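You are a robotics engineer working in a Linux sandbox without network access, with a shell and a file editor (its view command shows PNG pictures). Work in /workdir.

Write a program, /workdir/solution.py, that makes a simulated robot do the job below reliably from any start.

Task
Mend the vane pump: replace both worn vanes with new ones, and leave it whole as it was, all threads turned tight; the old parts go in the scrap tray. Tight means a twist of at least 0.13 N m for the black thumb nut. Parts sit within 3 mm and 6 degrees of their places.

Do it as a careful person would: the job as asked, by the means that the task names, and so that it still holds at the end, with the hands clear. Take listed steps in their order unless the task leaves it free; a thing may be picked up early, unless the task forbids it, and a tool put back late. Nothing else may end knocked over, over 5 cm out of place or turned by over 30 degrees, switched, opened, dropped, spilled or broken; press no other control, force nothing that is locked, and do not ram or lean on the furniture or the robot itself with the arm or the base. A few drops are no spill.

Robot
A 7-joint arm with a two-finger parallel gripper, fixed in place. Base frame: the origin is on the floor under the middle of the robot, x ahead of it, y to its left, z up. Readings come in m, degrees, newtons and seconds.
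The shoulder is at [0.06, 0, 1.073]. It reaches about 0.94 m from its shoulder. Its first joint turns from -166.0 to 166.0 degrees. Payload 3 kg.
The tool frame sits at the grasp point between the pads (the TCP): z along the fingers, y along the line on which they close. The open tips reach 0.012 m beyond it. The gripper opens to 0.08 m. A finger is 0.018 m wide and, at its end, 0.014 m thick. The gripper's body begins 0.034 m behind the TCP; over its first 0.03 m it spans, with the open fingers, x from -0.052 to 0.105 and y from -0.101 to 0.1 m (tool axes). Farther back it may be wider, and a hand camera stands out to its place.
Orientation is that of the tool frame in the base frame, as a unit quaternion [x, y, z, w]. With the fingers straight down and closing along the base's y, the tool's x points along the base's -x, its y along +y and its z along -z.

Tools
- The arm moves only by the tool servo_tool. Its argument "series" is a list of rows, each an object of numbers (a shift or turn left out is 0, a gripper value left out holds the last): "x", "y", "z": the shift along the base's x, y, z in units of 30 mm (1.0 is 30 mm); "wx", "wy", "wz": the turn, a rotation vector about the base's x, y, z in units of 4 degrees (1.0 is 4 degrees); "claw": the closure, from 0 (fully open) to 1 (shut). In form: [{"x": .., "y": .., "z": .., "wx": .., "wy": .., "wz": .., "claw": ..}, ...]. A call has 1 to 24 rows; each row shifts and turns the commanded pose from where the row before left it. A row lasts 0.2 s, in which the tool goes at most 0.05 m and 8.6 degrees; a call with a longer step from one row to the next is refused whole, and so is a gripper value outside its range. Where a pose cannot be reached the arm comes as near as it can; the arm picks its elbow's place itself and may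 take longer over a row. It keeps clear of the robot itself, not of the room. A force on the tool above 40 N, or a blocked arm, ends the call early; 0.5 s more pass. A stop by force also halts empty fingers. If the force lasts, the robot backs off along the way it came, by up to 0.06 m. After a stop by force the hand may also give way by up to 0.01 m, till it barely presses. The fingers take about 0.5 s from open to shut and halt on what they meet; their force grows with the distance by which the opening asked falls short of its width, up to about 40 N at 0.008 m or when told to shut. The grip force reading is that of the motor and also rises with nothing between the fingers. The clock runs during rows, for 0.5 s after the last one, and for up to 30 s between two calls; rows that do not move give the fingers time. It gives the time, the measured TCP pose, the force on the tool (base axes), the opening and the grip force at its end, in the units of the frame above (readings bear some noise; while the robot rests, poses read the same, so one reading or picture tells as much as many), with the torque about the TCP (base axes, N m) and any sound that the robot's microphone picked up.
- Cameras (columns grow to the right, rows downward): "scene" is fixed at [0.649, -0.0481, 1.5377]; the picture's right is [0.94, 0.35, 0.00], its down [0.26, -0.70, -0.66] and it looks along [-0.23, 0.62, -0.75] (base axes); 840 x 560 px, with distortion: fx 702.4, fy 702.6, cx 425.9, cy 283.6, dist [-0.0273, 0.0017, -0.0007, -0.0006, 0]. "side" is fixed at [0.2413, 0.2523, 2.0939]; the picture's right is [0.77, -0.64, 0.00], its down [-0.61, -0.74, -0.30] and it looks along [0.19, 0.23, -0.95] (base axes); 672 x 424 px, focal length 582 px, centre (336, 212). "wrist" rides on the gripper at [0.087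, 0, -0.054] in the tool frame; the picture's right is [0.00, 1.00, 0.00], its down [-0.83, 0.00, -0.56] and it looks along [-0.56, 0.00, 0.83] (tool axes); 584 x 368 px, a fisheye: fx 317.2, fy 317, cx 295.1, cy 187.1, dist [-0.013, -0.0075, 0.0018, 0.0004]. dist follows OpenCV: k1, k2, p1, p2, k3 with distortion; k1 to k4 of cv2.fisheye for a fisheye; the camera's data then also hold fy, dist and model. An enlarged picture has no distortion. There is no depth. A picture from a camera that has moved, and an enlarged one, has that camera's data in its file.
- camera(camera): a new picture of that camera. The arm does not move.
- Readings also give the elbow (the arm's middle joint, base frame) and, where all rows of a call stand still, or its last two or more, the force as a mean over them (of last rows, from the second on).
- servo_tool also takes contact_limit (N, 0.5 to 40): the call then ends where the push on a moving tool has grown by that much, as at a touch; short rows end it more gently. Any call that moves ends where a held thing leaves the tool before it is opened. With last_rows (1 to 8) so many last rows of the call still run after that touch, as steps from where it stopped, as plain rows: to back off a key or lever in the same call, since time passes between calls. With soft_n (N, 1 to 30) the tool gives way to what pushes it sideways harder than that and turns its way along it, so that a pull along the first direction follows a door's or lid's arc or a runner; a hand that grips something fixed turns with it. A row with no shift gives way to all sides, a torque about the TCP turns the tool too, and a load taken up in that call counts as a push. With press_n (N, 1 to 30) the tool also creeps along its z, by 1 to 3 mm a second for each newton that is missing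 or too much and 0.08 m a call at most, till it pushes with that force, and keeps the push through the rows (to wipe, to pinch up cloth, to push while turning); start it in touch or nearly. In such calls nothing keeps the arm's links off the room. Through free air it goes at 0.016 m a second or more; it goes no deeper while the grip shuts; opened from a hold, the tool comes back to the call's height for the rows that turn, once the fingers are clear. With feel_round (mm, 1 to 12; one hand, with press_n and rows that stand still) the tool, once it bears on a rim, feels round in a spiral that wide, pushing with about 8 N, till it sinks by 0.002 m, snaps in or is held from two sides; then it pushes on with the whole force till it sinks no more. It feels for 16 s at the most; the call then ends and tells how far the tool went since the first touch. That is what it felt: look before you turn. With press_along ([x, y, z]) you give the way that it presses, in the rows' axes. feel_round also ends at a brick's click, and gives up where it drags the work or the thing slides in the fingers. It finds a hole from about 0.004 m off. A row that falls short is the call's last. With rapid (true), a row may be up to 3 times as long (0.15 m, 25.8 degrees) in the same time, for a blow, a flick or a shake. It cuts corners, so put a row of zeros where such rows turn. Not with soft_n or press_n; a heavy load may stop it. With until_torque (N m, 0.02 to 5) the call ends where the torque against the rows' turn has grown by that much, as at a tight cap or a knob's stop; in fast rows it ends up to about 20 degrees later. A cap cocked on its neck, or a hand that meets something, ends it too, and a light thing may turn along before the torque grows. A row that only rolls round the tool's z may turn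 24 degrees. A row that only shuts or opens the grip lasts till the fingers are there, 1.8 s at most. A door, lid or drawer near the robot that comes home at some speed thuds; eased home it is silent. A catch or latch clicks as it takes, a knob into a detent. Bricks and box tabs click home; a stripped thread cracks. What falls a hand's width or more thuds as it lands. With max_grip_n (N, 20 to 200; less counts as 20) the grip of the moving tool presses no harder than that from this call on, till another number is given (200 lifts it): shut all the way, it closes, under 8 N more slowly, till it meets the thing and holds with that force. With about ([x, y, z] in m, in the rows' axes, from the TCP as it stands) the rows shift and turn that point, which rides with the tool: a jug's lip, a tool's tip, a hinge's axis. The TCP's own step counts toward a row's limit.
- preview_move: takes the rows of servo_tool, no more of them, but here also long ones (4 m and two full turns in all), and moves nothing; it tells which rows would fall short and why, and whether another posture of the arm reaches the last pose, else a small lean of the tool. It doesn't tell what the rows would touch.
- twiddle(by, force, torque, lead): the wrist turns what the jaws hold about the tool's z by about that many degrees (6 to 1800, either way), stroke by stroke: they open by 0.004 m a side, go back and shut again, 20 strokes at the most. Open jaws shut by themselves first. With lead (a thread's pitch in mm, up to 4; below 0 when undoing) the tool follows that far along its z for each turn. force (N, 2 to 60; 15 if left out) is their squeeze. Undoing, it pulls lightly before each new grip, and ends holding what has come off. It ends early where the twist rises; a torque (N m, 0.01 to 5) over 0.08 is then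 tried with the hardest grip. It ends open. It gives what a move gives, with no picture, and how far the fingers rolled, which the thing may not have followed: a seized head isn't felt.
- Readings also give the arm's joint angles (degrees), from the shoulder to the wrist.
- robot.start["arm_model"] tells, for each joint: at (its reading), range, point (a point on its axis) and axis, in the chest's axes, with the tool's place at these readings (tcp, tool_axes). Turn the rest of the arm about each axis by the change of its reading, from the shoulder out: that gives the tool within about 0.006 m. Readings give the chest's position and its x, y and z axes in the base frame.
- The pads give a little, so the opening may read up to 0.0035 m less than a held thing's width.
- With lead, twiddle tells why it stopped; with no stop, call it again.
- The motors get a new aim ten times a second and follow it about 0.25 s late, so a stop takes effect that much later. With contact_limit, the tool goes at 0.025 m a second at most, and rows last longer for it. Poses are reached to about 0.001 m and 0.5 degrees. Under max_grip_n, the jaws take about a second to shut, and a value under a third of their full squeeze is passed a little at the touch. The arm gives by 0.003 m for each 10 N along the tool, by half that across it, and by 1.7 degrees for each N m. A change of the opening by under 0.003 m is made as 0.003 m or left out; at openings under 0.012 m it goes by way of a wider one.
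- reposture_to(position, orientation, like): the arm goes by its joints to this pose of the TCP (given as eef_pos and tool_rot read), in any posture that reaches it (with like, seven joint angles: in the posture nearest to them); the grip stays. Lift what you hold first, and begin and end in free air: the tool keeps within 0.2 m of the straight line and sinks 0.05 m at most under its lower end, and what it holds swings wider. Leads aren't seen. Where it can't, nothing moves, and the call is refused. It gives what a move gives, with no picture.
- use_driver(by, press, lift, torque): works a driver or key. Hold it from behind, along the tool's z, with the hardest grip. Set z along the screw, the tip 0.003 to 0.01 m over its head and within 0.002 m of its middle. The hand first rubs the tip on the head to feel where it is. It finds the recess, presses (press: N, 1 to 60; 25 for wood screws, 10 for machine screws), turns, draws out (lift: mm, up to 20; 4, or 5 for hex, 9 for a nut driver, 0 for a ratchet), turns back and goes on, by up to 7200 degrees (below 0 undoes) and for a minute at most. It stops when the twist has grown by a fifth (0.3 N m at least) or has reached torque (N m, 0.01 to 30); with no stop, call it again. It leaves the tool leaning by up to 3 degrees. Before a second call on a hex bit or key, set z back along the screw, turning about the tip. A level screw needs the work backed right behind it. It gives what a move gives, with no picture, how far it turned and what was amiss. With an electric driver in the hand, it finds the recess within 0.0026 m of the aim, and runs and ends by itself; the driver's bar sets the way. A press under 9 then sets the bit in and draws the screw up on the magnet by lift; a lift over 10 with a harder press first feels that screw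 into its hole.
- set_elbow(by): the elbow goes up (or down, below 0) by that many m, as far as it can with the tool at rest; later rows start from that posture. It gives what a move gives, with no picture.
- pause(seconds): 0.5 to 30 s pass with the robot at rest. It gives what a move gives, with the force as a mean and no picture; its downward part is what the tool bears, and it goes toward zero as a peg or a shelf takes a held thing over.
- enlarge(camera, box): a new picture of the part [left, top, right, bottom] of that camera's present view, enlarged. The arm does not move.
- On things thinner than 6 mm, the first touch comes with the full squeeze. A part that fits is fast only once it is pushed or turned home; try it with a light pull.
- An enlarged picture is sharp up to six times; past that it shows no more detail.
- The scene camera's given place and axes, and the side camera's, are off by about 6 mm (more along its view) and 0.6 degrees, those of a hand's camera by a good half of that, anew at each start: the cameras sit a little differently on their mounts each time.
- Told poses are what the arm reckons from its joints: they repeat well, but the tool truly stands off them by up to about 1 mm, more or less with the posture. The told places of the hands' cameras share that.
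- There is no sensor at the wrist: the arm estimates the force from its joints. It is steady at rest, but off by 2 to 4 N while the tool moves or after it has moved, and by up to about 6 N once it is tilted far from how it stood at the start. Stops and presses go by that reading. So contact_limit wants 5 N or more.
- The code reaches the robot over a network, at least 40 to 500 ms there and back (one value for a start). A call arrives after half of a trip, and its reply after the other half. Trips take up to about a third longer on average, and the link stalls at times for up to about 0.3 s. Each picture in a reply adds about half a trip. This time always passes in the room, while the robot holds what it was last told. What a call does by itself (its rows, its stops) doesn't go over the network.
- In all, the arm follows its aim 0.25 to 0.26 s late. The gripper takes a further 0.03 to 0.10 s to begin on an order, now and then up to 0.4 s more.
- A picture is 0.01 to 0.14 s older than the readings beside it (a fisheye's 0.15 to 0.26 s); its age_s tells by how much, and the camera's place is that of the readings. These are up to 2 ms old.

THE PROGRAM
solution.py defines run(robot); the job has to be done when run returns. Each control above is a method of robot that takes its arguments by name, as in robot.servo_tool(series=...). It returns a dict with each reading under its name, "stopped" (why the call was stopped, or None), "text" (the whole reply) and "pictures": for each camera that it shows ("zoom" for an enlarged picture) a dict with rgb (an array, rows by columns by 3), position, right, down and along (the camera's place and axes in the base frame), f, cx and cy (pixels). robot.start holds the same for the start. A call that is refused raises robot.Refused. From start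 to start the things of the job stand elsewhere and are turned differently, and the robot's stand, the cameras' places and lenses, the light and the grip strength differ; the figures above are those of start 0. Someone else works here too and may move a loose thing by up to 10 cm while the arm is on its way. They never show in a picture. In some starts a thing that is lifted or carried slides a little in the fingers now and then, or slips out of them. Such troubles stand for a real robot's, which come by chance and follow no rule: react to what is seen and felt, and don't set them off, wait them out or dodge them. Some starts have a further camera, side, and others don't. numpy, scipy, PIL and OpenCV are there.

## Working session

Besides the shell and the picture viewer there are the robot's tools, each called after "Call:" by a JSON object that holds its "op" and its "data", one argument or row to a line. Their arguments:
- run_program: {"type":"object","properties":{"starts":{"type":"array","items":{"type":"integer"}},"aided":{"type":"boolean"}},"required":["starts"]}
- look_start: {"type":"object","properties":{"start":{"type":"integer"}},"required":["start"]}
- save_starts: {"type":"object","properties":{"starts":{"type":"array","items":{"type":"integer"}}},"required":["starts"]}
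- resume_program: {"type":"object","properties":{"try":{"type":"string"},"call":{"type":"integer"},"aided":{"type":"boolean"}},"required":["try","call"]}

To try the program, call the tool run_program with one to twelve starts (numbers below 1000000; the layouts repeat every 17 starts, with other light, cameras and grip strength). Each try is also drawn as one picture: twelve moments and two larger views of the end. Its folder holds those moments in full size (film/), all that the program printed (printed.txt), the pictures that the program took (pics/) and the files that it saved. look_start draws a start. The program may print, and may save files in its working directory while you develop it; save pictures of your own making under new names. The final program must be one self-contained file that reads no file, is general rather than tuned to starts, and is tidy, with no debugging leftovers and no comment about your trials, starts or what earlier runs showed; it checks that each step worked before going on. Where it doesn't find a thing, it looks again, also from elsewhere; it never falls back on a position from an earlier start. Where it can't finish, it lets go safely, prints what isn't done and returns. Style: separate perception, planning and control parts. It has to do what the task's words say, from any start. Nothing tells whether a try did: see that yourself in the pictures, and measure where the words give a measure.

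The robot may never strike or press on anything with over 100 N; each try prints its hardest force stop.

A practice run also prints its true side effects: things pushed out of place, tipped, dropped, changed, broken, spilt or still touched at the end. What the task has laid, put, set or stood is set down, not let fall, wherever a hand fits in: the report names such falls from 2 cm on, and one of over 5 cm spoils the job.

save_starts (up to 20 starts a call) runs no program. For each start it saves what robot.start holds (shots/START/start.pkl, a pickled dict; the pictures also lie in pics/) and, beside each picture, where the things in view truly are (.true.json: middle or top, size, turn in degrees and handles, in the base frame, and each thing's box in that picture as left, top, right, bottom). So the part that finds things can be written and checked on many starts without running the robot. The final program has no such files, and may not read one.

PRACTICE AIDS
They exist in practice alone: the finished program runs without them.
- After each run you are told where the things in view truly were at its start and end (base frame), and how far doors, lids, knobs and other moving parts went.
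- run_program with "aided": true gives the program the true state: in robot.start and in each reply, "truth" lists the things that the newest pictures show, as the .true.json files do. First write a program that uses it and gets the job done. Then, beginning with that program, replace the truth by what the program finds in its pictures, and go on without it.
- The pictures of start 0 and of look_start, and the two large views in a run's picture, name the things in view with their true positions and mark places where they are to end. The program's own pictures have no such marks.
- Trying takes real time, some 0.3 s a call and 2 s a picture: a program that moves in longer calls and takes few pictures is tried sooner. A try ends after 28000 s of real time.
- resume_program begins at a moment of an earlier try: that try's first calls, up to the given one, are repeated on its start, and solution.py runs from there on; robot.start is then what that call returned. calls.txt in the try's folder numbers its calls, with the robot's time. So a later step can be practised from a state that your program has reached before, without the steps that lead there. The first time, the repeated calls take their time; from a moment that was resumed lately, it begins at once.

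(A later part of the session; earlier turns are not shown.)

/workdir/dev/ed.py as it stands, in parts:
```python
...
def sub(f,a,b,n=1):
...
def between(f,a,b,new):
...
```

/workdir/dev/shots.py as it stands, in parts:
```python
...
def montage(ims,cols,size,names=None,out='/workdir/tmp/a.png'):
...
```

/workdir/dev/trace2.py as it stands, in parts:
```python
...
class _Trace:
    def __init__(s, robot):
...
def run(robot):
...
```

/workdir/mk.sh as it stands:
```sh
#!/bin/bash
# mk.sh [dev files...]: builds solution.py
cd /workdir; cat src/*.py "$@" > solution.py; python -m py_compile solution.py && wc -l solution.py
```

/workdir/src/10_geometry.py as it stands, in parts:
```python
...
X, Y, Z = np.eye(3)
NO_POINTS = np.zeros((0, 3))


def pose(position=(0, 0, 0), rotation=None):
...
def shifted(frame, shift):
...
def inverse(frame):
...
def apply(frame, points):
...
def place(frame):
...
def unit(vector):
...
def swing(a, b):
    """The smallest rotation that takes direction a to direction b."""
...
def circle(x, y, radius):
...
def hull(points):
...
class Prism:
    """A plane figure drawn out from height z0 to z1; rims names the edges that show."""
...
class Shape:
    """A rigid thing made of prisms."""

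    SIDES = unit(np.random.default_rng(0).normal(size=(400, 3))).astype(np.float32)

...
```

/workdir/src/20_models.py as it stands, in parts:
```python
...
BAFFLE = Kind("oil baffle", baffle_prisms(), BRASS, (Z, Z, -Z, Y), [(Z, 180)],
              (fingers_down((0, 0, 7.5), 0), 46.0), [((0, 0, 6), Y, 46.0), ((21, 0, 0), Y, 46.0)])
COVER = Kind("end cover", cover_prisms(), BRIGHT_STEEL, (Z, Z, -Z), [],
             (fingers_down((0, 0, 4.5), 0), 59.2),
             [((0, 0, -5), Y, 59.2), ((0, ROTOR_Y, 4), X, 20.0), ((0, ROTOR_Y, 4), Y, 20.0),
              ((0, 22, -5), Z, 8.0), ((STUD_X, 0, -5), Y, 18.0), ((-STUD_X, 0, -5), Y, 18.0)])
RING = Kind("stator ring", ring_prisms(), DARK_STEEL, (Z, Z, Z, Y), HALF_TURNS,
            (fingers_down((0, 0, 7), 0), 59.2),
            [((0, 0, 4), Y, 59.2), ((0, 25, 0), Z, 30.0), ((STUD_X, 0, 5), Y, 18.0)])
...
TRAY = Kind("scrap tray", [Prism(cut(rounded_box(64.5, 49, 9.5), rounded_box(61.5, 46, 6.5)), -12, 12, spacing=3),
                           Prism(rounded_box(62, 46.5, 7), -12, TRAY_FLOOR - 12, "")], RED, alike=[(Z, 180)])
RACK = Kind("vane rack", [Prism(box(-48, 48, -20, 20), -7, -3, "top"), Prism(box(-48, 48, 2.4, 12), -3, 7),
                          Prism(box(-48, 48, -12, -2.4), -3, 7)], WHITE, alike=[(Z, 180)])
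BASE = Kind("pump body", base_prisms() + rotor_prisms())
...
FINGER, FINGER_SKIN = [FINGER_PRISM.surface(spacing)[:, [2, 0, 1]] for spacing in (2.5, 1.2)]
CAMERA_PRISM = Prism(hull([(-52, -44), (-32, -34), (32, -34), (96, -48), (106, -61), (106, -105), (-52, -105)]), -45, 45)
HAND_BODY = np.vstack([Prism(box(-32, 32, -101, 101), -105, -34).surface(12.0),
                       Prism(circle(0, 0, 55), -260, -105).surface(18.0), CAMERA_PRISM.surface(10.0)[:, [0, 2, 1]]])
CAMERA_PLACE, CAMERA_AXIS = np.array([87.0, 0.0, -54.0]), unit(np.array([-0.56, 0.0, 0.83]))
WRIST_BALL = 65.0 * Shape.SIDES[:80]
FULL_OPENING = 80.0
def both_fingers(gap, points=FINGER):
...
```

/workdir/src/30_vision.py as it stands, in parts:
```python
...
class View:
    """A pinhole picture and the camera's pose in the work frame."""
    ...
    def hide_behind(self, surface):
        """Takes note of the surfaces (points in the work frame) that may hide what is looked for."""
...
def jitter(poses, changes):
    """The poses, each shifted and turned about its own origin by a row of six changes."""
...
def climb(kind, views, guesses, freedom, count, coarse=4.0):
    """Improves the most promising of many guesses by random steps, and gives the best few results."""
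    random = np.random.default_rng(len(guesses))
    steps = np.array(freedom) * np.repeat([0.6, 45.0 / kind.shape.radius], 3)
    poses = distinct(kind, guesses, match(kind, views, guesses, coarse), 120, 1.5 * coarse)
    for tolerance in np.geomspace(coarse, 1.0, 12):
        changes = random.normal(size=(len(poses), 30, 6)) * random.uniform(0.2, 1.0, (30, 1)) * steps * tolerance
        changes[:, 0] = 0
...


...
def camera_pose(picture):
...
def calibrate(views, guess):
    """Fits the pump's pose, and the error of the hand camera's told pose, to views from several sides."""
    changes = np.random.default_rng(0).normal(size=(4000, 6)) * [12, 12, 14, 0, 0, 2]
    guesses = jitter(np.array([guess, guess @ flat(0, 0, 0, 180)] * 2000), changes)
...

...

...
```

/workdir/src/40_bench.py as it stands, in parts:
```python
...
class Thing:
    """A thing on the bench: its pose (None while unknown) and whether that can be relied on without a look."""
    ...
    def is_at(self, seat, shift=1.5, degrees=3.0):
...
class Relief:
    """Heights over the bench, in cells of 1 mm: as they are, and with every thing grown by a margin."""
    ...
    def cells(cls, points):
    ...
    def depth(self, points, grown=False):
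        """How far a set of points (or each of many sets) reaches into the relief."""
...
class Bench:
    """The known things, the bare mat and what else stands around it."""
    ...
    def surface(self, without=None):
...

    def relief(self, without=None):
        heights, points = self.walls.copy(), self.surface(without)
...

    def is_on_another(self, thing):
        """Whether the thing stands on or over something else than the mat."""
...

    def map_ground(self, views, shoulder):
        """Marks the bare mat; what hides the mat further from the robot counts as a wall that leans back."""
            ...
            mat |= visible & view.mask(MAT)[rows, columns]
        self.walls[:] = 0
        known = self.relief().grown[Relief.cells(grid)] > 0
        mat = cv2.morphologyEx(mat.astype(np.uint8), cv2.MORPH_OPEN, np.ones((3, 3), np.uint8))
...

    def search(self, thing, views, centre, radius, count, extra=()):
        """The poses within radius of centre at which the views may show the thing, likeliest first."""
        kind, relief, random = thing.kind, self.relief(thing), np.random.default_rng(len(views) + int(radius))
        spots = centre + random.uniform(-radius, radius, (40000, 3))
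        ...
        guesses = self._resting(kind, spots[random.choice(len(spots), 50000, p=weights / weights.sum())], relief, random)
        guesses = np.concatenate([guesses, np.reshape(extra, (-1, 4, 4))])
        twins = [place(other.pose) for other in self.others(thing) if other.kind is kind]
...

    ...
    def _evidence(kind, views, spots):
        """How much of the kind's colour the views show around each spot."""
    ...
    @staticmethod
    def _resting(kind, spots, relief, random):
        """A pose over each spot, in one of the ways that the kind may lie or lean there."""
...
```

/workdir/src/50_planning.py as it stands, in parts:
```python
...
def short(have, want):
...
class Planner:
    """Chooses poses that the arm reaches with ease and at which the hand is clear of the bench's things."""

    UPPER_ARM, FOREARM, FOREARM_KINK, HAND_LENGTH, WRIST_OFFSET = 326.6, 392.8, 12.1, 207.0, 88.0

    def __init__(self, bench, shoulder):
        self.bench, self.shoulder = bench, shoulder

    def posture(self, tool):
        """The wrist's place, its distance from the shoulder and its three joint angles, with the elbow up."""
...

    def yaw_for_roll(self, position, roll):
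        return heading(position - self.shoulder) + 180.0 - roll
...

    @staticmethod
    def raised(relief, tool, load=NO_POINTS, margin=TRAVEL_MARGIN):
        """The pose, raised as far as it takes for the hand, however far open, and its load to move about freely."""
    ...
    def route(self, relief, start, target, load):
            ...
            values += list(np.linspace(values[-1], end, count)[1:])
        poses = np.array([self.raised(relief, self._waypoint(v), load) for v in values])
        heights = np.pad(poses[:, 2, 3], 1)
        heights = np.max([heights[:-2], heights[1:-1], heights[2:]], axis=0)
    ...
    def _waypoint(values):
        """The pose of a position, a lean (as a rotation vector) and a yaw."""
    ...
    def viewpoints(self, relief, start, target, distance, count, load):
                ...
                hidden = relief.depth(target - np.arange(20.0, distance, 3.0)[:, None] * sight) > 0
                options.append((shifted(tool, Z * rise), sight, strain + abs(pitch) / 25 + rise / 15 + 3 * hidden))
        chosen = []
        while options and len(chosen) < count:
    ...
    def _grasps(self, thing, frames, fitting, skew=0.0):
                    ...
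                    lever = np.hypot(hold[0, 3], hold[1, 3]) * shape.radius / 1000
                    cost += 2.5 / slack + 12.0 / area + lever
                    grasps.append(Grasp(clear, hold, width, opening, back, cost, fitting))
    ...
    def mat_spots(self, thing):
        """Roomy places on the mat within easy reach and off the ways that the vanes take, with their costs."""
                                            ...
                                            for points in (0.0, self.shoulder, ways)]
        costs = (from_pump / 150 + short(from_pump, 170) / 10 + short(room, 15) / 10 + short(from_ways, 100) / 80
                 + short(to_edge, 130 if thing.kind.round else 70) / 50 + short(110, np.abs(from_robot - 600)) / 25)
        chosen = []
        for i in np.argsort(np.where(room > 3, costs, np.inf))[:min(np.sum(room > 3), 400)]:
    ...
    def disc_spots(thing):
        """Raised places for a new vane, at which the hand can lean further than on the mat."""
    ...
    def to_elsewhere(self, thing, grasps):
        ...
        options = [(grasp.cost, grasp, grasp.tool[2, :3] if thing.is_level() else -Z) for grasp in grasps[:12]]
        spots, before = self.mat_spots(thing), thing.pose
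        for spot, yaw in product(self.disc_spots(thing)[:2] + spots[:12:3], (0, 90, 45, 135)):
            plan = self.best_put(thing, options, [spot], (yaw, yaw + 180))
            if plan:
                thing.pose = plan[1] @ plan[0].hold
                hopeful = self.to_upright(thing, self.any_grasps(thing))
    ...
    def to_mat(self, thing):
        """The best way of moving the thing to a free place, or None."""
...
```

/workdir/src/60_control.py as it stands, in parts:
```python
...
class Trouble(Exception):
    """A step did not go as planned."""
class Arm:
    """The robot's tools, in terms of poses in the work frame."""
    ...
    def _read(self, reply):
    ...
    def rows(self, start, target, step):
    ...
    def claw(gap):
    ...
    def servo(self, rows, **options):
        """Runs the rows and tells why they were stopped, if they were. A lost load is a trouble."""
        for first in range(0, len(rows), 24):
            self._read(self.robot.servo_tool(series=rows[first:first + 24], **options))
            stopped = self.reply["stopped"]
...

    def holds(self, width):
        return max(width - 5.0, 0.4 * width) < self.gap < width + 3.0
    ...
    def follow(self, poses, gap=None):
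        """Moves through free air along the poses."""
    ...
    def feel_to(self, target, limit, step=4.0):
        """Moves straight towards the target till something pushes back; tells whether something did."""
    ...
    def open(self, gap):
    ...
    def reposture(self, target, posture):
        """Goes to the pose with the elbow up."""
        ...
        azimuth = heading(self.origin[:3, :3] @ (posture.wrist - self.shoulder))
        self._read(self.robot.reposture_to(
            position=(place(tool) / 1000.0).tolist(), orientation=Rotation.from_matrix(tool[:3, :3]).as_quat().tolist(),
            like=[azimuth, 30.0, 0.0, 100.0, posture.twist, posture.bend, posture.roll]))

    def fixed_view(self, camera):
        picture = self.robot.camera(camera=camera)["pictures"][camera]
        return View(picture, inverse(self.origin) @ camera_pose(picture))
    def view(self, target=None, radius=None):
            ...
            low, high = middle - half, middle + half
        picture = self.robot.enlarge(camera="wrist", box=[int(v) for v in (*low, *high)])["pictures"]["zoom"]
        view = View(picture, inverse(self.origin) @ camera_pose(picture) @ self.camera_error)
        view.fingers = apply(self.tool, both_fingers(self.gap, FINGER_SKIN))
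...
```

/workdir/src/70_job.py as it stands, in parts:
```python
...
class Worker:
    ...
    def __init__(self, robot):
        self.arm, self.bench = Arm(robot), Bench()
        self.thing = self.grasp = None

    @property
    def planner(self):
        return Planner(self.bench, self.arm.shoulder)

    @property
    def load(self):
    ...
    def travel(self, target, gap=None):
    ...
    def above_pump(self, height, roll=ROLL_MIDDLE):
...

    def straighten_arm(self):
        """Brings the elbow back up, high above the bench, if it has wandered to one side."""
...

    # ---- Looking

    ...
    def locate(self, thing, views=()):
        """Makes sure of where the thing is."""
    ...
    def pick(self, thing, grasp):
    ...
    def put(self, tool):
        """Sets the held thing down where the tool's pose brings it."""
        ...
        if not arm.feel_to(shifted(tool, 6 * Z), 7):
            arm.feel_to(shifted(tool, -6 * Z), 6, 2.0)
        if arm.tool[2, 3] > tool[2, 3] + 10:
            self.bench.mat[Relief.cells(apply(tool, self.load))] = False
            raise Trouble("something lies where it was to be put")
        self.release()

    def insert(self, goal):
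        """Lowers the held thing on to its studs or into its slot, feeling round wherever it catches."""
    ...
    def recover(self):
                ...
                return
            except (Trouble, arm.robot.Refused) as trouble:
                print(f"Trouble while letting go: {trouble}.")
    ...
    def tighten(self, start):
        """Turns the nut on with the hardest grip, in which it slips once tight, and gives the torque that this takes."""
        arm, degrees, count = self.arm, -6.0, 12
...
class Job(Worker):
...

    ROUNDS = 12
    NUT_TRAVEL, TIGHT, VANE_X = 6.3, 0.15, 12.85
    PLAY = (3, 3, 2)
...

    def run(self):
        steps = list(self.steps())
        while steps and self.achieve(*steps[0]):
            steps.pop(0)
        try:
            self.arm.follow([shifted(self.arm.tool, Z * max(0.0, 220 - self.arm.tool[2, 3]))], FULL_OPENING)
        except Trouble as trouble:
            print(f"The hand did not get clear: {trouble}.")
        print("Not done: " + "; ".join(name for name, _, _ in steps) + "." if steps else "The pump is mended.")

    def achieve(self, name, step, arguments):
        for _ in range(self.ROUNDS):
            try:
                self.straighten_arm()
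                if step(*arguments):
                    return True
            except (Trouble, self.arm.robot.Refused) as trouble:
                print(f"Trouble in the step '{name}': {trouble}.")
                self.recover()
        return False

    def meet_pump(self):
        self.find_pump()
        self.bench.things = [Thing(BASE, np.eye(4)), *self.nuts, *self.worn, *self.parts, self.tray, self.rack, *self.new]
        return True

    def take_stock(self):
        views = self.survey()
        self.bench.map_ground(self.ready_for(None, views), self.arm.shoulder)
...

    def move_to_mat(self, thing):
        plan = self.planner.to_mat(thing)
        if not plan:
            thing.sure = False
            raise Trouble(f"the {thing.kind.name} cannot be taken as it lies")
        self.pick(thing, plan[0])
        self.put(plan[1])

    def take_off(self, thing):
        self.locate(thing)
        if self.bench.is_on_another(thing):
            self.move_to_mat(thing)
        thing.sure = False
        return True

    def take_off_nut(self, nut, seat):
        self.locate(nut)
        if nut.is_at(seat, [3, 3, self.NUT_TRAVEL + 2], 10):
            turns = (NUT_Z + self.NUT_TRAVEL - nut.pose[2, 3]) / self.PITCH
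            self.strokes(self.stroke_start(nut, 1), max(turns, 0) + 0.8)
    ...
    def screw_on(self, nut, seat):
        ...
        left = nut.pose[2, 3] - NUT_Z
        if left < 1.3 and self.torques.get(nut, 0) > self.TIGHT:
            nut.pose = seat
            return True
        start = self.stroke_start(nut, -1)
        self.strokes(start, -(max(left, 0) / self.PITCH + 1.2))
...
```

```bash
cd /workdir && grep -v '^    ' runs/013_start4/log.txt | sed -n '/take the end cover/,/put a worn/p;/put the stator ring back/,/put the end cover/p' | cut -c1-200; grep -h -o "twiddle.\{0,300\}" runs/00*/printed.txt | head -5
```

```text
 STEP take the end cover off t=362.7 #122
  PICK end cover [0.0, 0.0, 59.5] h=0 z=[0.0, 0.0, -1.0] w=59.2 o=79.2 back=0.0 cost=0.4 fit=True
  PUT [75.0, -155.0, 13.5] h=0 z=[0.0, 0.0, -1.0] thing [75.6, -155.0, 8.4] h=0 z=[0.0, 0.0, 1.0]
Trouble in the step 'take the end cover off': it slipped out of the fingers.
  RELEASE [65.3, -134.9, 52.0] h=0 z=[-0.0, -0.0, 1.0]
  SEARCH end cover r25 [([54.0, -109.0, 9.0], 0.87)] cpu 2.5 pic 18
  INSPECT end cover 0.87 [54.3, -109.1, 9.0] h=1 z=[0.0, -0.0, 1.0] TRUE err [-0.3, 0.9, 0.8] yaw 1 tilt 0 cpu 2.9 pic 18
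 STEP take the stator ring off t=392.1 #135
  PICK stator ring [0.0, 0.0, 38.0] h=0 z=[0.0, 0.0, -1.0] w=59.2 o=79.2 back=0.0 cost=0.3 fit=True
  PUT [235.0, -55.0, 22.0] h=0 z=[0.0, 0.0, -1.0] thing [235.3, -55.0, 15.4] h=0 z=[0.0, 0.0, 1.0]
Trouble in the step 'take the stator ring off': it slipped out of the fingers.
  RELEASE [137.8, -31.4, 70.8] h=-0 z=[0.0, -0.0, 1.0]
  SEARCH stator ring r25 [([105.0, -23.0, 19.0], 0.89)] cpu 2.8 pic 20
  INSPECT stator ring 0.89 [104.9, -23.2, 19.2] h=-179 z=[0.07, -0.01, 1.0] TRUE err [0.0, -0.2, 1.0] yaw 1 tilt 4 cpu 3.4 pic 20
  PICK stator ring [105.5, -23.2, 26.2] h=1 z=[-0.07, 0.01, -1.0] w=59.2 o=79.2 back=0.0 cost=0.3 fit=True
  PUT [235.0, -55.0, 22.0] h=0 z=[0.0, 0.0, -1.0] thing [234.7, -55.0, 14.9] h=-180 z=[-0.0, -0.0, 1.0]
  RELEASE [234.1, -54.6, 15.2] h=180 z=[0.0, -0.0, 1.0]
 STEP put a worn vane in the scrap tray t=448.6 #157
 STEP put the stator ring back t=670.7 #248
  INSPECT stator ring 0.88 [234.3, -54.6, 15.0] h=180 z=[-0.0, -0.0, 1.0] TRUE err [0.0, 0.3, 0.8] yaw -0 tilt 0 cpu 0.5 pic 46
  PICK stator ring [234.3, -54.6, 22.0] h=-0 z=[0.0, 0.0, -1.0] w=59.2 o=79.2 back=0.0 cost=0.3 fit=True
Trouble in the step 'put the stator ring back': it slipped out of the fingers.
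  RELEASE [-0.8, 0.4, 92.4] h=180 z=[-0.0, -0.0, 1.0]
  SEARCH stator ring r25 [([2.0, -17.0, 91.0], 0.35), ([9.0, 10.0, 54.0], 0.34)] cpu 2.2 pic 48
  INSPECT stator ring 0.35 [2.3, -16.6, 91.2] h=-132 z=[0.0, 0.82, 0.58] TRUE err [-90.6, 17.0, 72.0] yaw 65 tilt 10 cpu 2.7 pic 48
  SEARCH stator ring r135 [([93.0, -33.0, 21.0], 0.86)] cpu 2.3 pic 50
  INSPECT stator ring 0.85 [92.9, -33.5, 20.9] h=-115 z=[0.18, 0.02, 0.98] TRUE err [0.0, 0.1, 1.7] yaw 65 tilt 10 cpu 0.5 pic 52
  PICK stator ring [94.2, -33.4, 28.0] h=-115 z=[-0.18, -0.02, -0.98] w=59.2 o=69.2 back=10.0 cost=0.6 fit=True
  FEEL from [-0.1, 0.5, 90.8] h=-0 z=[-0.0, -0.0, -1.0]
  FEEL to [1.9, 1.0, 38.1] h=0 z=[-0.0, 0.0, -1.0]
  RELEASE [2.0, 1.0, 31.2] h=0 z=[0.0, -0.0, 1.0]
  INSPECT stator ring 0.84 [0.0, 0.3, 30.7] h=-0 z=[0.0, -0.0, 1.0] TRUE err [-0.3, 0.6, 0.5] yaw 180 tilt 0 cpu 0.5 pic 54
 STEP put the end cover back t=779.3 #291
twiddle | t: 73.2 ; eef_pos: [0.5429, 0.4829, 0.8255] ; tool_rot: [0.735, 0.678, 0.001, 0.006] ; contact_force: [-2.4, -2.3, 0.5] ; mean force: [-2.4, -2.31, 0.47] ; ft_torque: [0.11, -0.08, 0.06] ; finger_gap: 0.0342 ; grasp_force: 0.1 ; joint angles: [8.6, 53.3, 44.6, 92.5, -45.4, 53.6, -195.2] ; fingers
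twiddle | t: 144.0 ; eef_pos: [0.5426, 0.4829, 0.8297] ; tool_rot: [0.733, 0.68, 0.005, 0.006] ; contact_force: [-1.6, -1.2, 2.5] ; mean force: [-1.62, -1.16, 2.47] ; ft_torque: [0.05, -0.05, 0.05] ; finger_gap: 0.0342 ; grasp_force: 0.0 ; joint angles: [7.8, 53.1, 45.5, 93.1, -46.1, 53.4, -195.2] ; finger
twiddle | t: 186.8 ; eef_pos: [0.542, 0.4835, 0.8358] ; tool_rot: [0.732, 0.681, 0.006, 0.005] ; contact_force: [-1.2, -2.1, 0.4] ; ft_torque: [0.19, -0.15, -0.08] ; finger_gap: 0.0209 ; grasp_force: 18.1 ; joint angles: [7.4, 52.6, 46.1, 93.3, -46.0, 53.9, -195.4] ; fingers rolled: -540.0 ; strokes: 4 ; s
twiddle [42.15  0.42 90.9 ] t: 639.1
twiddle [41.94 -0.22 90.5 ] t: 708.2
```

```bash
cd /workdir && ls; ls runs; ls runs/001_start0 runs/001_start0/pics | head -60; cat runs/013_start4/*.txt | grep -v '^    ' | tail -5 | cut -c1-300; ls runs/013_start4
```

```text
__pycache__
dev
mk.sh
pics
runs
shots
solution.py
src
start0
tmp
002_start3
003_start3
004_start3
005_start3
006_start0
006_start9
007_start0
007_start9
008_start0
008_start9
009_start0
009_start14
009_start2
009_start5
009_start7
009_start9
010_start0
010_start1
010_start10
010_start11
010_start13
010_start17
010_start2
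010_start4
011_start0
011_start2
011_start6
011_start8
012_start0
012_start8
013_start0
013_start1
013_start2
013_start3
013_start4
013_start7
013_start8
013_start9
 STEP see that the pump is whole t=1402.2 #597
The pump is mended.
A thumb nut takes 0.15 N m.
A thumb nut takes 0.20 N m.
The pump is mended.
calls.txt
film
film.png
log.txt
pics
printed.txt
shots
solution.pyls: cannot access 'runs/001_start0': No such file or directory
ls: cannot access 'runs/001_start0/pics': No such file or directory
```

```bash
cd /workdir && ls pics tmp | head -60; ls runs/002_start3 runs/002_start3/pics | head -40
```

```text
pics:

tmp:
a.png
b.png
cal010.pkl
cal2.pkl
cal3.pkl
m0.png
m1.png
m2.png
t.py
t1.py
t2.py
t3.py
runs/002_start3:
calls.txt
film
film.png
last.pkl
pics
printed.txt
solution.py

runs/002_start3/pics:
000_scene.json
000_scene.png
000_side.json
000_side.png
000_wrist.json
000_wrist.png
001_zoom.json
001_zoom.png
002_zoom.json
002_zoom.png
003_zoom.json
003_zoom.png
004_zoom.json
004_zoom.png
005_zoom.json
005_zoom.png
006_zoom.json
006_zoom.png
010_wrist.json
010_wrist.png
011_zoom.json
011_zoom.png
015_zoom.json
015_zoom.png
```

```bash
cd /workdir && python - <<'E'
import cv2,glob,sys
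sys.path.insert(0,'dev')
from shots import montage
fs=sorted(glob.glob('runs/002_start3/pics/*zoom.png'))
montage([cv2.imread(f) for f in fs[:6]],3,560,[f[-12:] for f in fs[:6]])
E
```

```text
(no output)
```

View /workdir/tmp/a.png

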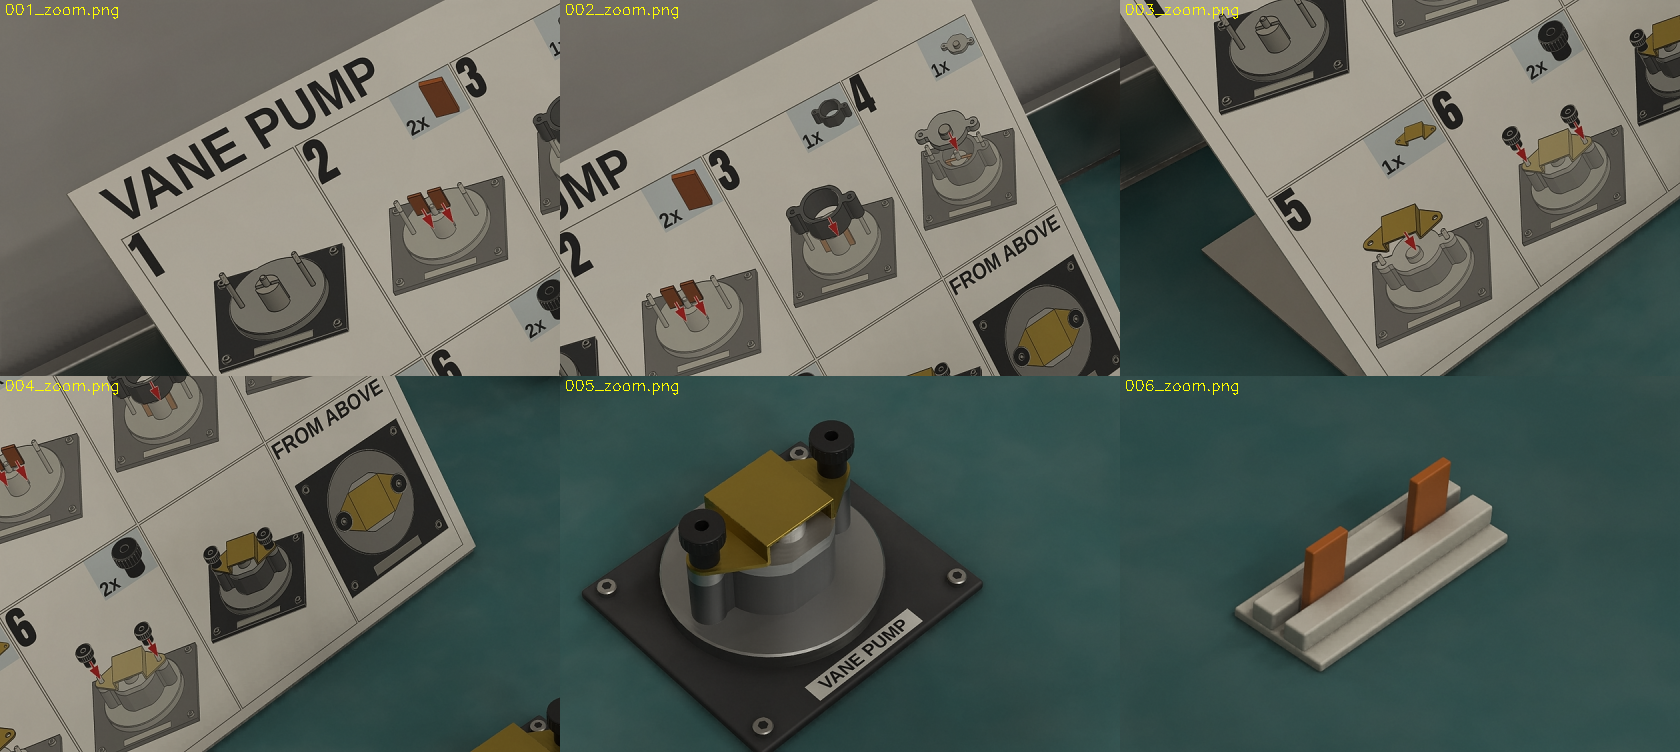

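```bash
cd /workdir && cat dev/ed.py; grep -h "INSPECT thumb nut" runs/013*/log.txt | awk '$5 ~ /^\[-?4[0-9]\./' | awk '{print $4,$5,$6,$7,$12,$13,$14,$15,$16}' | head -60; grep -v '^    ' runs/013_start3/log.txt | sed -n '/take a thumb/,/take the end cover/p;/screw a thumb/,/see that/p' | cut -c1-170
```

```text
import re
def sub(f,a,b,n=1):
    f={'G':'src/10_geometry.py','M':'src/20_models.py','V':'src/30_vision.py','B':'src/40_bench.py','P':'src/50_planning.py','C':'src/60_control.py','J':'src/70_job.py','T':'dev/trace2.py'}.get(f,f)
    s=open(f).read(); assert s.count(a)==n,(f,a,s.count(a)); open(f,'w').write(s.replace(a,b))
def between(f,a,b,new):
    f={'G':'src/10_geometry.py','M':'src/20_models.py','V':'src/30_vision.py','B':'src/40_bench.py','P':'src/50_planning.py','C':'src/60_control.py','J':'src/70_job.py','T':'dev/trace2.py'}.get(f,f)
    s=open(f).read(); assert s.count(a)==1,(f,a,s.count(a)); i=s.index(a); k=s.index(b,i+1) if b else len(s); open(f,'w').write(s[:i]+new+s[k:])
0.84 [41.8, 0.3, 73.8] TRUE err [-1.3, 0.8, -0.1]
0.83 [41.9, 0.1, 68.0] TRUE err [-1.2, 0.6, 0.1]
0.85 [-42.2, -0.1, 73.8] TRUE err [-0.4, 0.4, -0.1]
0.85 [-42.1, 0.3, 68.0] TRUE err [-0.4, 0.8, 0.1]
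0.87 [41.8, -0.0, 73.7] TRUE err [0.7, -0.4, -0.3]
0.89 [41.9, -0.5, 68.3] TRUE err [0.8, -0.8, 0.3]
0.87 [-42.1, -0.2, 73.9] TRUE err [0.9, -0.0, -0.1]
0.88 [-42.1, -0.3, 68.1] TRUE err [0.2, -0.8, 0.1]
0.88 [-42.0, -0.0, 68.0] TRUE err [1.1, 0.2, -0.0]
0.82 [41.7, -0.1, 73.9] TRUE err [-0.9, -1.4, 0.3]
0.83 [42.0, -0.1, 68.1] TRUE err [-0.5, -1.5, 0.6]
0.83 [42.0, -0.0, 67.9] TRUE err [-0.5, -1.4, 0.4]
0.84 [-42.0, 0.3, 73.8] TRUE err [-0.4, -0.4, 0.3]
0.87 [-42.3, -0.0, 68.2] TRUE err [-0.6, -0.8, 0.6]
0.84 [41.9, -0.1, 74.0] TRUE err [-0.5, 0.6, 0.5]
0.86 [41.9, 0.1, 68.1] TRUE err [-0.5, 0.8, 0.5]
0.87 [-42.2, 0.2, 74.1] TRUE err [-1.1, 0.8, 0.6]
0.86 [-42.3, 0.2, 68.0] TRUE err [-1.2, 0.8, 0.4]
0.84 [41.9, 0.1, 73.8] TRUE err [-0.8, 0.4, 0.6]
0.83 [42.0, -0.2, 67.9] TRUE err [-0.7, 0.1, 0.7]
0.86 [-41.9, -0.2, 74.2] TRUE err [0.2, 0.0, 1.0]
0.84 [-42.1, 0.1, 68.3] TRUE err [0.1, 0.4, 1.1]
0.84 [-42.3, -0.1, 68.0] TRUE err [-0.2, 0.2, 0.8]
0.86 [-42.2, -0.0, 68.0] TRUE err [-0.0, 0.2, 0.8]
0.84 [42.0, 0.0, 74.3] TRUE err [0.9, -0.6, 0.6]
0.84 [42.0, 0.2, 68.0] TRUE err [0.8, -0.4, 0.3]
0.84 [-42.0, -0.1, 73.9] TRUE err [1.0, 0.1, 0.2]
0.88 [-41.9, -0.1, 67.7] TRUE err [1.1, 0.1, 0.0]
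0.83 [41.8, 0.2, 73.9] TRUE err [-0.4, 0.6, 0.5]
0.83 [42.0, -0.1, 67.9] TRUE err [-0.3, 0.4, 0.5]
0.84 [-41.8, -0.1, 73.9] TRUE err [0.1, 1.1, 0.4]
0.84 [-42.0, 0.1, 67.8] TRUE err [-0.1, 1.3, 0.3]
0.83 [42.1, -0.1, 74.2] TRUE err [-0.4, -0.2, 0.7]
0.82 [42.1, -0.2, 68.1] TRUE err [-0.4, -0.3, 0.6]
0.83 [-42.0, -0.0, 74.1] TRUE err [-1.1, -0.2, 0.6]
0.85 [-41.9, 0.1, 68.0] TRUE err [-1.0, -0.0, 0.5]
 STEP take a thumb nut off t=118.5 #45
  PICK thumb nut [42.0, 0.0, 86.3] h=0 z=[0.0, 0.0, -1.0] w=22.0 o=42.0 back=0.0 cost=0.4 fit=True
  PUT [155.0, -75.0, 24.0] h=0 z=[0.0, 0.0, -1.0] thing [154.7, -75.0, 12.4] h=0 z=[0.0, 0.0, 1.0]
  RELEASE [154.5, -74.7, 11.7] h=-0 z=[-0.0, -0.0, 1.0]
 STEP take a thumb nut off t=226.0 #79
  PICK thumb nut [-42.0, 0.0, 86.3] h=0 z=[0.0, 0.0, -1.0] w=22.0 o=42.0 back=0.0 cost=0.4 fit=True
  PUT [-145.0, -95.0, 24.0] h=0 z=[0.0, 0.0, -1.0] thing [-145.4, -95.0, 11.8] h=0 z=[0.0, 0.0, 1.0]
  RELEASE [-145.8, -94.7, 11.7] h=0 z=[-0.0, 0.0, 1.0]
 STEP take the oil baffle off t=333.4 #116
  PICK oil baffle [0.0, 0.0, 68.5] h=0 z=[0.0, 0.0, -1.0] w=46.0 o=66.0 back=0.0 cost=0.9 fit=True
  PUT [-75.0, -155.0, 14.5] h=0 z=[0.0, 0.0, -1.0] thing [-74.6, -155.0, 6.3] h=0 z=[0.0, 0.0, 1.0]
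  RELEASE [-74.4, -154.6, 7.1] h=-0 z=[-0.0, -0.0, 1.0]
 STEP take the end cover off t=356.9 #127
 STEP screw a thumb nut on tight t=773.4 #308
  INSPECT thumb nut 0.87 [154.8, -74.5, 12.0] h=0 z=[0.0, -0.0, 1.0] TRUE err [-0.6, -0.2, 0.4] yaw 120 tilt 0 cpu 0.4 pic 56
  PICK thumb nut [154.8, -74.5, 24.0] h=0 z=[-0.0, 0.0, -1.0] w=22.0 o=42.0 back=0.0 cost=0.4 fit=True
  RELEASE [41.9, -0.2, 74.6] h=0 z=[0.0, 0.0, 1.0]
  INSPECT thumb nut 0.84 [41.9, -0.1, 74.0] h=0 z=[0.0, 0.0, 1.0] TRUE err [-0.5, 0.6, 0.5] yaw 121 tilt 0 cpu 0.4 pic 58
A thumb nut takes 0.17 N m.
  INSPECT thumb nut 0.86 [41.9, 0.1, 68.1] h=0 z=[0.0, 0.0, 1.0] TRUE err [-0.5, 0.8, 0.5] yaw 96 tilt 0 cpu 0.4 pic 60
 STEP screw a thumb nut on tight t=924.7 #382
  INSPECT thumb nut 0.89 [-145.7, -94.8, 12.0] h=0 z=[0.0, -0.0, 1.0] TRUE err [-1.2, 0.5, 0.5] yaw 121 tilt 0 cpu 0.4 pic 62
  PICK thumb nut [-145.7, -94.8, 24.0] h=0 z=[-0.0, 0.0, -1.0] w=22.0 o=42.0 back=0.0 cost=0.4 fit=True
  RELEASE [-41.9, -0.1, 74.8] h=0 z=[-0.0, -0.01, 1.0]
  INSPECT thumb nut 0.87 [-42.2, 0.2, 74.1] h=0 z=[0.0, 0.0, 1.0] TRUE err [-1.1, 0.8, 0.6] yaw 121 tilt 0 cpu 0.4 pic 64
A thumb nut takes 0.24 N m.
  INSPECT thumb nut 0.86 [-42.3, 0.2, 68.0] h=0 z=[0.0, 0.0, 1.0] TRUE err [-1.2, 0.8, 0.4] yaw 95 tilt 0 cpu 0.3 pic 66
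 STEP see that a worn vane is still in the scrap tray t=1089.6 #459
```

```bash
cd /workdir && cp -r src /tmp/src_013 && python - <<'E'
exec(open('dev/ed.py').read())
# --- one source of randomness
sub('G','NO_POINTS = np.zeros((0, 3))\n','NO_POINTS = np.zeros((0, 3))\nRANDOM = np.random.default_rng(0)\n')
sub('G','SIDES = unit(np.random.default_rng(0).normal(size=(400, 3)))','SIDES = unit(np.random.default_rng(0).normal(size=(400, 3)))')
sub('V','    random = np.random.default_rng(len(guesses))\n','')
sub('V','changes = random.normal(size=(len(poses), 30, 6)) * random.uniform(','changes = RANDOM.normal(size=(len(poses), 30, 6)) * RANDOM.uniform(')
sub('V','changes = np.random.default_rng(0).normal(size=(4000, 6))','changes = RANDOM.normal(size=(4000, 6))')
# --- search: not barred by the thing's own patch on the mat
between('B','    def relief(self, without=None):','    def is_on_another','''    def relief(self, without=None, walls=True):
        heights, points = self.walls * walls, self.surface(without)
        np.maximum.at(heights, Relief.cells(points), points[:, 2])
        return Relief(heights)

''')
sub('B',"        self.walls[:] = 0\n        known = self.relief().grown","        known = self.relief(walls=False).grown")
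between('B','        kind, relief, random = thing.kind','        guesses = np.concatenate([guesses, np.reshape','''        kind, relief = thing.kind, self.relief(thing, walls=False)
        spots = centre + RANDOM.uniform(-radius, radius, (40000, 3))
        spots[:, 2] = relief.close[Relief.cells(spots)] * (RANDOM.random(len(spots)) < 0.7) + 10
        off_mat = cv2.distanceTransform((~self.mat).astype(np.uint8), cv2.DIST_L2, 5)[Relief.cells(spots)]
        weights = self._evidence(kind, views, spots) * (off_mat < kind.shape.radius + 10) + 1e-9
        guesses = self._resting(kind, spots[RANDOM.choice(len(spots), 50000, p=weights / weights.sum())], relief)
''')
between('B','    def _resting(kind, spots, relief, random):','    @staticmethod\n    def fit','''    def _resting(kind, spots, relief):
        """A pose over each spot, in one of the ways that the kind may lie or lean there."""
        count = len(spots)
        loose = 1.0 if kind.grip else 0.0
        poses = RANDOM.choice([pose(rotation=swing(up, Z)) for up in kind.ups], count)
        tilts = RANDOM.normal(size=(count, 2)) * RANDOM.choice([0, 0, 12, 30], (count, 1)) * loose
        poses = jitter(poses, np.column_stack([spots, np.zeros((count, 2)), RANDOM.uniform(0, 360, count)]))
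        poses = jitter(poses, np.column_stack([np.zeros((count, 3)), tilts, np.zeros(count)]))
        points = kind.shape.spread_points @ poses[:, :3, :3].transpose(0, 2, 1) + poses[:, None, :3, 3]
        on_mat, on_top = -points[..., 2].min(axis=1), relief.depth(points)
        poses[:, 2, 3] += on_mat + (on_top - on_mat) * np.minimum(RANDOM.uniform(0, 2, count), 1.0) * loose
        return poses

''')
sub('B','''    def is_on_another(self, thing):''','''    def neighbours(self, thing):
        """The loose things that lie close to it, nearest first."""
        gaps = [(np.linalg.norm(place(other.pose) - place(thing.pose)) - other.kind.shape.radius, other)
                for other in self.others(thing) if other.kind.grip]
        return [other for gap, other in sorted(gaps, key=lambda pair: pair[0]) if gap < thing.kind.shape.radius + 30]

    def is_on_another(self, thing):''')
# --- planner: reach-aware routes, variety after setbacks
sub('P','''    """Chooses poses that the arm reaches with ease and at which the hand is clear of the bench's things."""
''','''    """Chooses poses that the arm reaches with ease and at which the hand is clear of the bench's things.

    With some variety, it doesn't always take the best choice, and so doesn't repeat one that has failed.
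    """
''')
sub('P','''    def __init__(self, bench, shoulder):
        self.bench, self.shoulder = bench, shoulder
''','''    def __init__(self, bench, shoulder, variety=0.0):
        self.bench, self.shoulder, self.variety = bench, shoulder, variety

    def _luck(self, count=None):
        return self.variety * RANDOM.random(count)
''')
sub('P','''    def yaw_for_roll(self''','''    def within_reach(self, tool, reach=690.0):
        """The pose, drawn towards the robot till the wrist is no further than that from the shoulder."""
        inwards = unit((self.shoulder - place(tool)) * [1, 1, 0])
        for _ in range(2):
            tool = shifted(tool, inwards * max(self.posture(tool).reach - reach, 0.0))
        return tool

    def yaw_for_roll(self''')
sub('P','''        poses = np.array([self.raised(relief, self._waypoint(v), load) for v in values])
''','''        reach = max(690.0, self.posture(start).reach, self.posture(target).reach)
        poses = np.array([self.raised(relief, self.within_reach(self._waypoint(v), reach), load) for v in values])
''')
sub('P','''                options.append((shifted(tool, Z * rise), sight, strain + abs(pitch) / 25 + rise / 15 + 3 * hidden))
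''','''                cost = strain + abs(pitch) / 25 + rise / 15 + 3 * hidden + self._luck()
                options.append((shifted(tool, Z * rise), sight, cost))
''')
sub('P','cost += 2.5 / slack + 12.0 / area + lever','cost += 2.5 / slack + 12.0 / area + lever + self._luck()')
sub('P','''        costs = (from_pump / 150 + short(from_pump, 170) / 10 + short(room, 15) / 10 + short(from_ways, 100) / 80
                 + short(to_edge, 130 if thing.kind.round else 70) / 50 + short(110, np.abs(from_robot - 600)) / 25)
''','''        costs = from_pump / 150 + short(from_pump, 170) / 10 + short(110, np.abs(from_robot - 600)) / 25
        costs += short(room, 15) / 10 + short(to_edge, 130 if thing.kind.round else 70) / 50
        costs += short(from_ways, 100) / 80 + self._luck(len(spots))
''')
sub('P','''        spots, before = self.mat_spots(thing), thing.pose
        for spot, yaw in product(self.disc_spots(thing)[:2] + spots[:12:3], (0, 90, 45, 135)):
''','''        spots, before = self.mat_spots(thing), thing.pose
        others = [spot for spot in self.disc_spots(thing)[:2] + spots[:12:3]
                  if np.linalg.norm(spot[0] - place(before)) > 25]
        for spot, yaw in product(others, RANDOM.permutation([0, 45, 90, 135])):
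''')
# --- control: a refusal is a trouble
sub('C','''    @property
    def shoulder(self):''','''    def _call(self, tool, **arguments):
        try:
            return getattr(self.robot, tool)(**arguments)
        except self.robot.Refused as refusal:
            raise Trouble(f"the robot refused a call ({refusal})") from refusal

    @property
    def shoulder(self):''')
sub('C','self.robot.servo_tool(series=','self._call("servo_tool", series=')
sub('C','''        self._read(self.robot.reposture_to(
            position=(place(tool) / 1000.0).tolist(), orientation=Rotation.from_matrix(tool[:3, :3]).as_quat().tolist(),
            like=[azimuth, 30.0, 0.0, 100.0, posture.twist, posture.bend, posture.roll]))
''','''        self._read(self._call("reposture_to", position=(place(tool) / 1000.0).tolist(),
                              orientation=Rotation.from_matrix(tool[:3, :3]).as_quat().tolist(),
                              like=[azimuth, 30.0, 0.0, 100.0, posture.twist, posture.bend, posture.roll]))
''')
sub('C','self.robot.camera(camera=camera)','self._call("camera", camera=camera)')
sub('C','''        picture = self.robot.enlarge(camera="wrist", box=[int(v) for v in (*low, *high)])["pictures"]["zoom"]
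''','''        picture = self._call("enlarge", camera="wrist", box=[int(v) for v in (*low, *high)])["pictures"]["zoom"]
''')
# --- skills
sub('J','''        self.thing = self.grasp = None

    @property
    def planner(self):
        return Planner(self.bench, self.arm.shoulder)
''','''        self.thing = self.grasp = None
        self.variety = 0.0

    @property
    def planner(self):
        return Planner(self.bench, self.arm.shoulder, self.variety)
''')
between('J','    def straighten_arm(self):','    # ---- Looking','''    def withdraw(self):
        """Takes the hand up from the bench and brings it high above the pump, with the elbow up."""
        arm, target = self.arm, self.above_pump(260.0)
        high = self.planner.within_reach(shifted(arm.tool, Z * max(0.0, 260.0 - arm.tool[2, 3])), 670.0)
        arm.servo(arm.rows(arm.tool, high, 30.0))
        if arm.tool[2, 3] < 200:
            raise Trouble("the hand does not get clear of the bench")
        arm.reposture(target, self.planner.posture(target))

''')
sub('J','''            arm.feel_to(shifted(tool, -6 * Z), 6, 2.0)
        if arm.tool[2, 3] > tool[2, 3] + 10:''','''            arm.feel_to(shifted(tool, -6 * Z), 6, 2.0)
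        if arm.tool[2, 3] > tool[2, 3] + 2:
            arm.follow([shifted(arm.tool, 3 * Z)])
            arm.feel_to(shifted(tool, -6 * Z), 8, 2.0)
        if arm.tool[2, 3] > tool[2, 3] + 10:''')
sub('J','''            except (Trouble, arm.robot.Refused) as trouble:''','''            except Trouble as trouble:''')
sub('J','    ROUNDS = 12\n','    ROUNDS = 20\n')
between('J','    def run(self):','    def meet_pump','''    def run(self):
        steps = list(self.steps())
        while steps and self.achieve(*steps[0]):
            steps.pop(0)
        if self.bench.things:
            self.achieve("take the hand away", self.stand_clear, ())
        print("Not done: " + "; ".join(name for name, _, _ in steps) + "." if steps else "The pump is mended.")

    def achieve(self, name, step, arguments):
        troubles = 0
        for attempt in range(self.ROUNDS):
            self.variety = min(0.3 * max(attempt - 2, 0), 1.5)
            try:
                if self.bench.things and (self.arm.is_twisted() or troubles % 3 == 2):
                    self.withdraw()
                if step(*arguments):
                    return True
            except Trouble as trouble:
                print(f"Trouble in the step '{name}': {trouble}.")
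                troubles += 1
                self.recover()
        return False

    def stand_clear(self):
        self.travel(self.above_pump(220.0), FULL_OPENING)
        return True

''')
sub('C','''    def holds(self, width):''','''    def is_twisted(self):
        """Whether the elbow has wandered to one side."""
        return abs(self.joints[2]) > 25 or abs(self.joints[4]) > 70

    def holds(self, width):''')
between('J','    def move_to_mat(self, thing):','    def take_off(self','''    def move_to_mat(self, thing):
        """Moves the thing to a free place or, if it can't be taken as it lies, something that crowds it."""
        crowding = [other for other in self.bench.neighbours(thing) if not self.is_fitted(other)]
        for candidate in [thing, *crowding[:1]]:
            candidate.sure &= candidate is thing
            self.locate(candidate)
            plan = self.planner.to_mat(candidate)
            if plan:
                self.pick(candidate, plan[0])
                self.put(plan[1])
                return
        thing.sure = False
        raise Trouble(f"the {thing.kind.name} cannot be taken as it lies")

    def is_fitted(self, thing):
        seats = self.nut_seats + self.vane_seats + self.part_seats
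        return any(thing.is_at(seat, (7, 3, self.NUT_TRAVEL + 2), 8) for seat in seats)

''')
sub('J','''        if left < 1.3 and self.torques.get(nut, 0) > self.TIGHT:
            nut.pose = seat
            return True
''','''        if left < 1.0 and self.torques.get(nut, 0) > self.TIGHT:
            nut.pose = seat
            return True
        if left > 3.0 and self.torques.pop(nut, None) is not None:
            print("A thumb nut does not go down its thread, so it is started afresh.")
            return not self.take_off_nut(nut, seat)
''')
E
./mk.sh dev/trace2.py; awk 'length>120 {print FILENAME": "FNR": "length}' src/*
```

```text
1835 solution.py
src/20_models.py: 120: 121
src/70_job.py: 291: 121
src/70_job.py: 373: 122
```

```bash
cd /workdir && python - <<'E'
exec(open('dev/ed.py').read())
between('J','    def withdraw(self):','    # ---- Looking','''    def withdraw(self):
        """Takes the hand up from the bench and brings it high above the pump, with the elbow up."""
        arm, target = self.arm, self.above_pump(260.0)
        try:
            high = shifted(arm.tool, Z * max(0.0, 260.0 - arm.tool[2, 3]))
            arm.follow([self.planner.within_reach(high, 670.0)])
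            arm.reposture(target, self.planner.posture(target))
        except Trouble as trouble:
            print(f"Trouble while drawing back: {trouble}.")

''')
between('J','    def achieve(self','    def meet_pump','''    def achieve(self, name, step, arguments):
        upset = False
        for attempt in range(self.ROUNDS):
            self.variety = min(0.3 * max(attempt - 2, 0), 1.5)
            if self.bench.things and not self.thing and (upset or self.arm.is_twisted()):
                self.withdraw()
            try:
                upset = False
                if step(*arguments):
                    return True
            except Trouble as trouble:
                print(f"Trouble in the step '{name}': {trouble}.")
                upset = True
                self.recover()
        return False

    def stand_clear(self):
        self.travel(self.above_pump(220.0))
        return True

''')
sub('J','''        """Turns the nut on with the hardest grip, in which it slips once tight, and gives the torque that this takes."""''','''        """Turns the nut on with the hardest grip, in which it slips once tight; gives the torque that this takes."""''')
sub('J','''        self.bench.things = [Thing(BASE, np.eye(4)), *self.nuts, *self.worn, *self.parts, self.tray, self.rack, *self.new]
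''','''        self.bench.things = [Thing(BASE, np.eye(4)), self.tray, self.rack]
        self.bench.things += self.nuts + self.parts + self.worn + self.new
''')
sub('M','''CAMERA_PRISM = Prism(hull([(-52, -44), (-32, -34), (32, -34), (96, -48), (106, -61), (106, -105), (-52, -105)]), -45, 45)
''','''CAMERA_OUTLINE = hull([(-52, -44), (-32, -34), (32, -34), (96, -48), (106, -61), (106, -105), (-52, -105)])
''')
sub('M','''                       Prism(circle(0, 0, 55), -260, -105).surface(18.0), CAMERA_PRISM.surface(10.0)[:, [0, 2, 1]]])
''','''                       Prism(circle(0, 0, 55), -260, -105).surface(18.0),
                       Prism(CAMERA_OUTLINE, -45, 45).surface(10.0)[:, [0, 2, 1]]])
''')
E
cat > dev/sab.py <<'E'

# ---- development: lets things fall on purpose to practise the recovery
def _main(j):
    rnd = np.random.default_rng(int(abs(j.arm.robot.start['pictures']['scene']['rgb'].astype(int).sum()) % 100000))
    servo, count = Arm.servo, [0]
    def sab(s, rows, **o):
        if s.width_held and not o and len(rows) > 7 and count[0] < 7 and j.thing is not None:
            p = {'thumb nut': .45, 'new vane': .4, 'worn vane': .4}.get(j.thing.kind.name, .2)
            if rnd.random() < p:
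                count[0] += 1; k = int(rnd.integers(1, min(len(rows), 22) - 1))
                rr = [dict(r) for r in rows[:k + 2]]
                rr[k].update(s.claw(min(80, s.width_held + 14)))
                print(f"  SABOTAGE {j.thing.kind.name} row {k}/{len(rows)}")
                s._read(s.robot.servo_tool(series=rr))
                s.width_held = None
                raise Trouble("it slipped out of the fingers")
        return servo(s, rows, **o)
    Arm.servo = sab
    j.run()
E
./mk.sh dev/trace2.py; awk 'length>120 {print FILENAME": "FNR": "length}' src/*
cat > tmp/t.py <<'E'
exec(open('dev/lib2.py').read())
# tray search on the survey of start 9
L=load('013_start9','.',[4,5,6]); 
def mk(e):
    v=View(e['pic'],inverse(e['origin'])@camera_pose(e['pic'])@e['error']); v.fingers=apply(e['tool'],both_fingers(e['gap'],FINGER_SKIN)); return v
for run in sorted(glob.glob('runs/013*')):
    L=load(run.split('/')[-1],'survey')[:3]; views=[mk(e) for e in L]
    b=Bench(); tray,rack=Thing(TRAY),Thing(RACK); b.things=[Thing(BASE,np.eye(4)),tray,rack]+[Thing(k,pose(h*Z)) for k,h in ((RING,31),(COVER,55),(BAFFLE,61))]
    for v in views: v.hide_behind(np.vstack([b.surface(),v.fingers]))
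    b.map_ground(views,L[0]['shoulder'])
    print(run,[[(np.round(place(f)).tolist(),round(x,2)) for f,x in b.search(t,views,np.zeros(3),420,2)] for t in (tray,rack)])
E
python tmp/t.py
```

```text
1839 solution.py
runs/013_start0 [[([-277.0, 62.0, 12.0], 0.58), ([-269.0, 48.0, 12.0], 0.4)], [([301.0, 69.0, 7.0], 0.58)]]
runs/013_start1 [[([-171.0, -22.0, 12.0], 0.64)], [([300.0, 69.0, 7.0], 0.56), ([395.0, 291.0, 7.0], 0.44)]]
runs/013_start2 [[([-296.0, -53.0, 12.0], 0.57)], [([301.0, 69.0, 7.0], 0.58), ([-49.0, 189.0, 7.0], 0.41)]]
runs/013_start3 [[([-259.0, 29.0, 12.0], 0.57)], [([300.0, 69.0, 7.0], 0.57)]]
runs/013_start4 [[([-241.0, 29.0, 12.0], 0.61)], [([301.0, 70.0, 7.0], 0.57), ([396.0, 293.0, 7.0], 0.44)]]
runs/013_start7 [[([-238.0, -44.0, 12.0], 0.6), ([-225.0, -36.0, 12.0], 0.43)], [([300.0, 69.0, 7.0], 0.55)]]
runs/013_start8 [[([-301.0, 73.0, 12.0], 0.6), ([-279.0, 71.0, 16.0], 0.42)], [([301.0, 69.0, 7.0], 0.55)]]
runs/013_start9 [[([-323.0, 94.0, 12.0], 0.6)], [([301.0, 69.0, 7.0], 0.56)]]
```

```bash
cd /workdir && ./mk.sh dev/trace2.py dev/sab.py
```

```text
1858 solution.py
```

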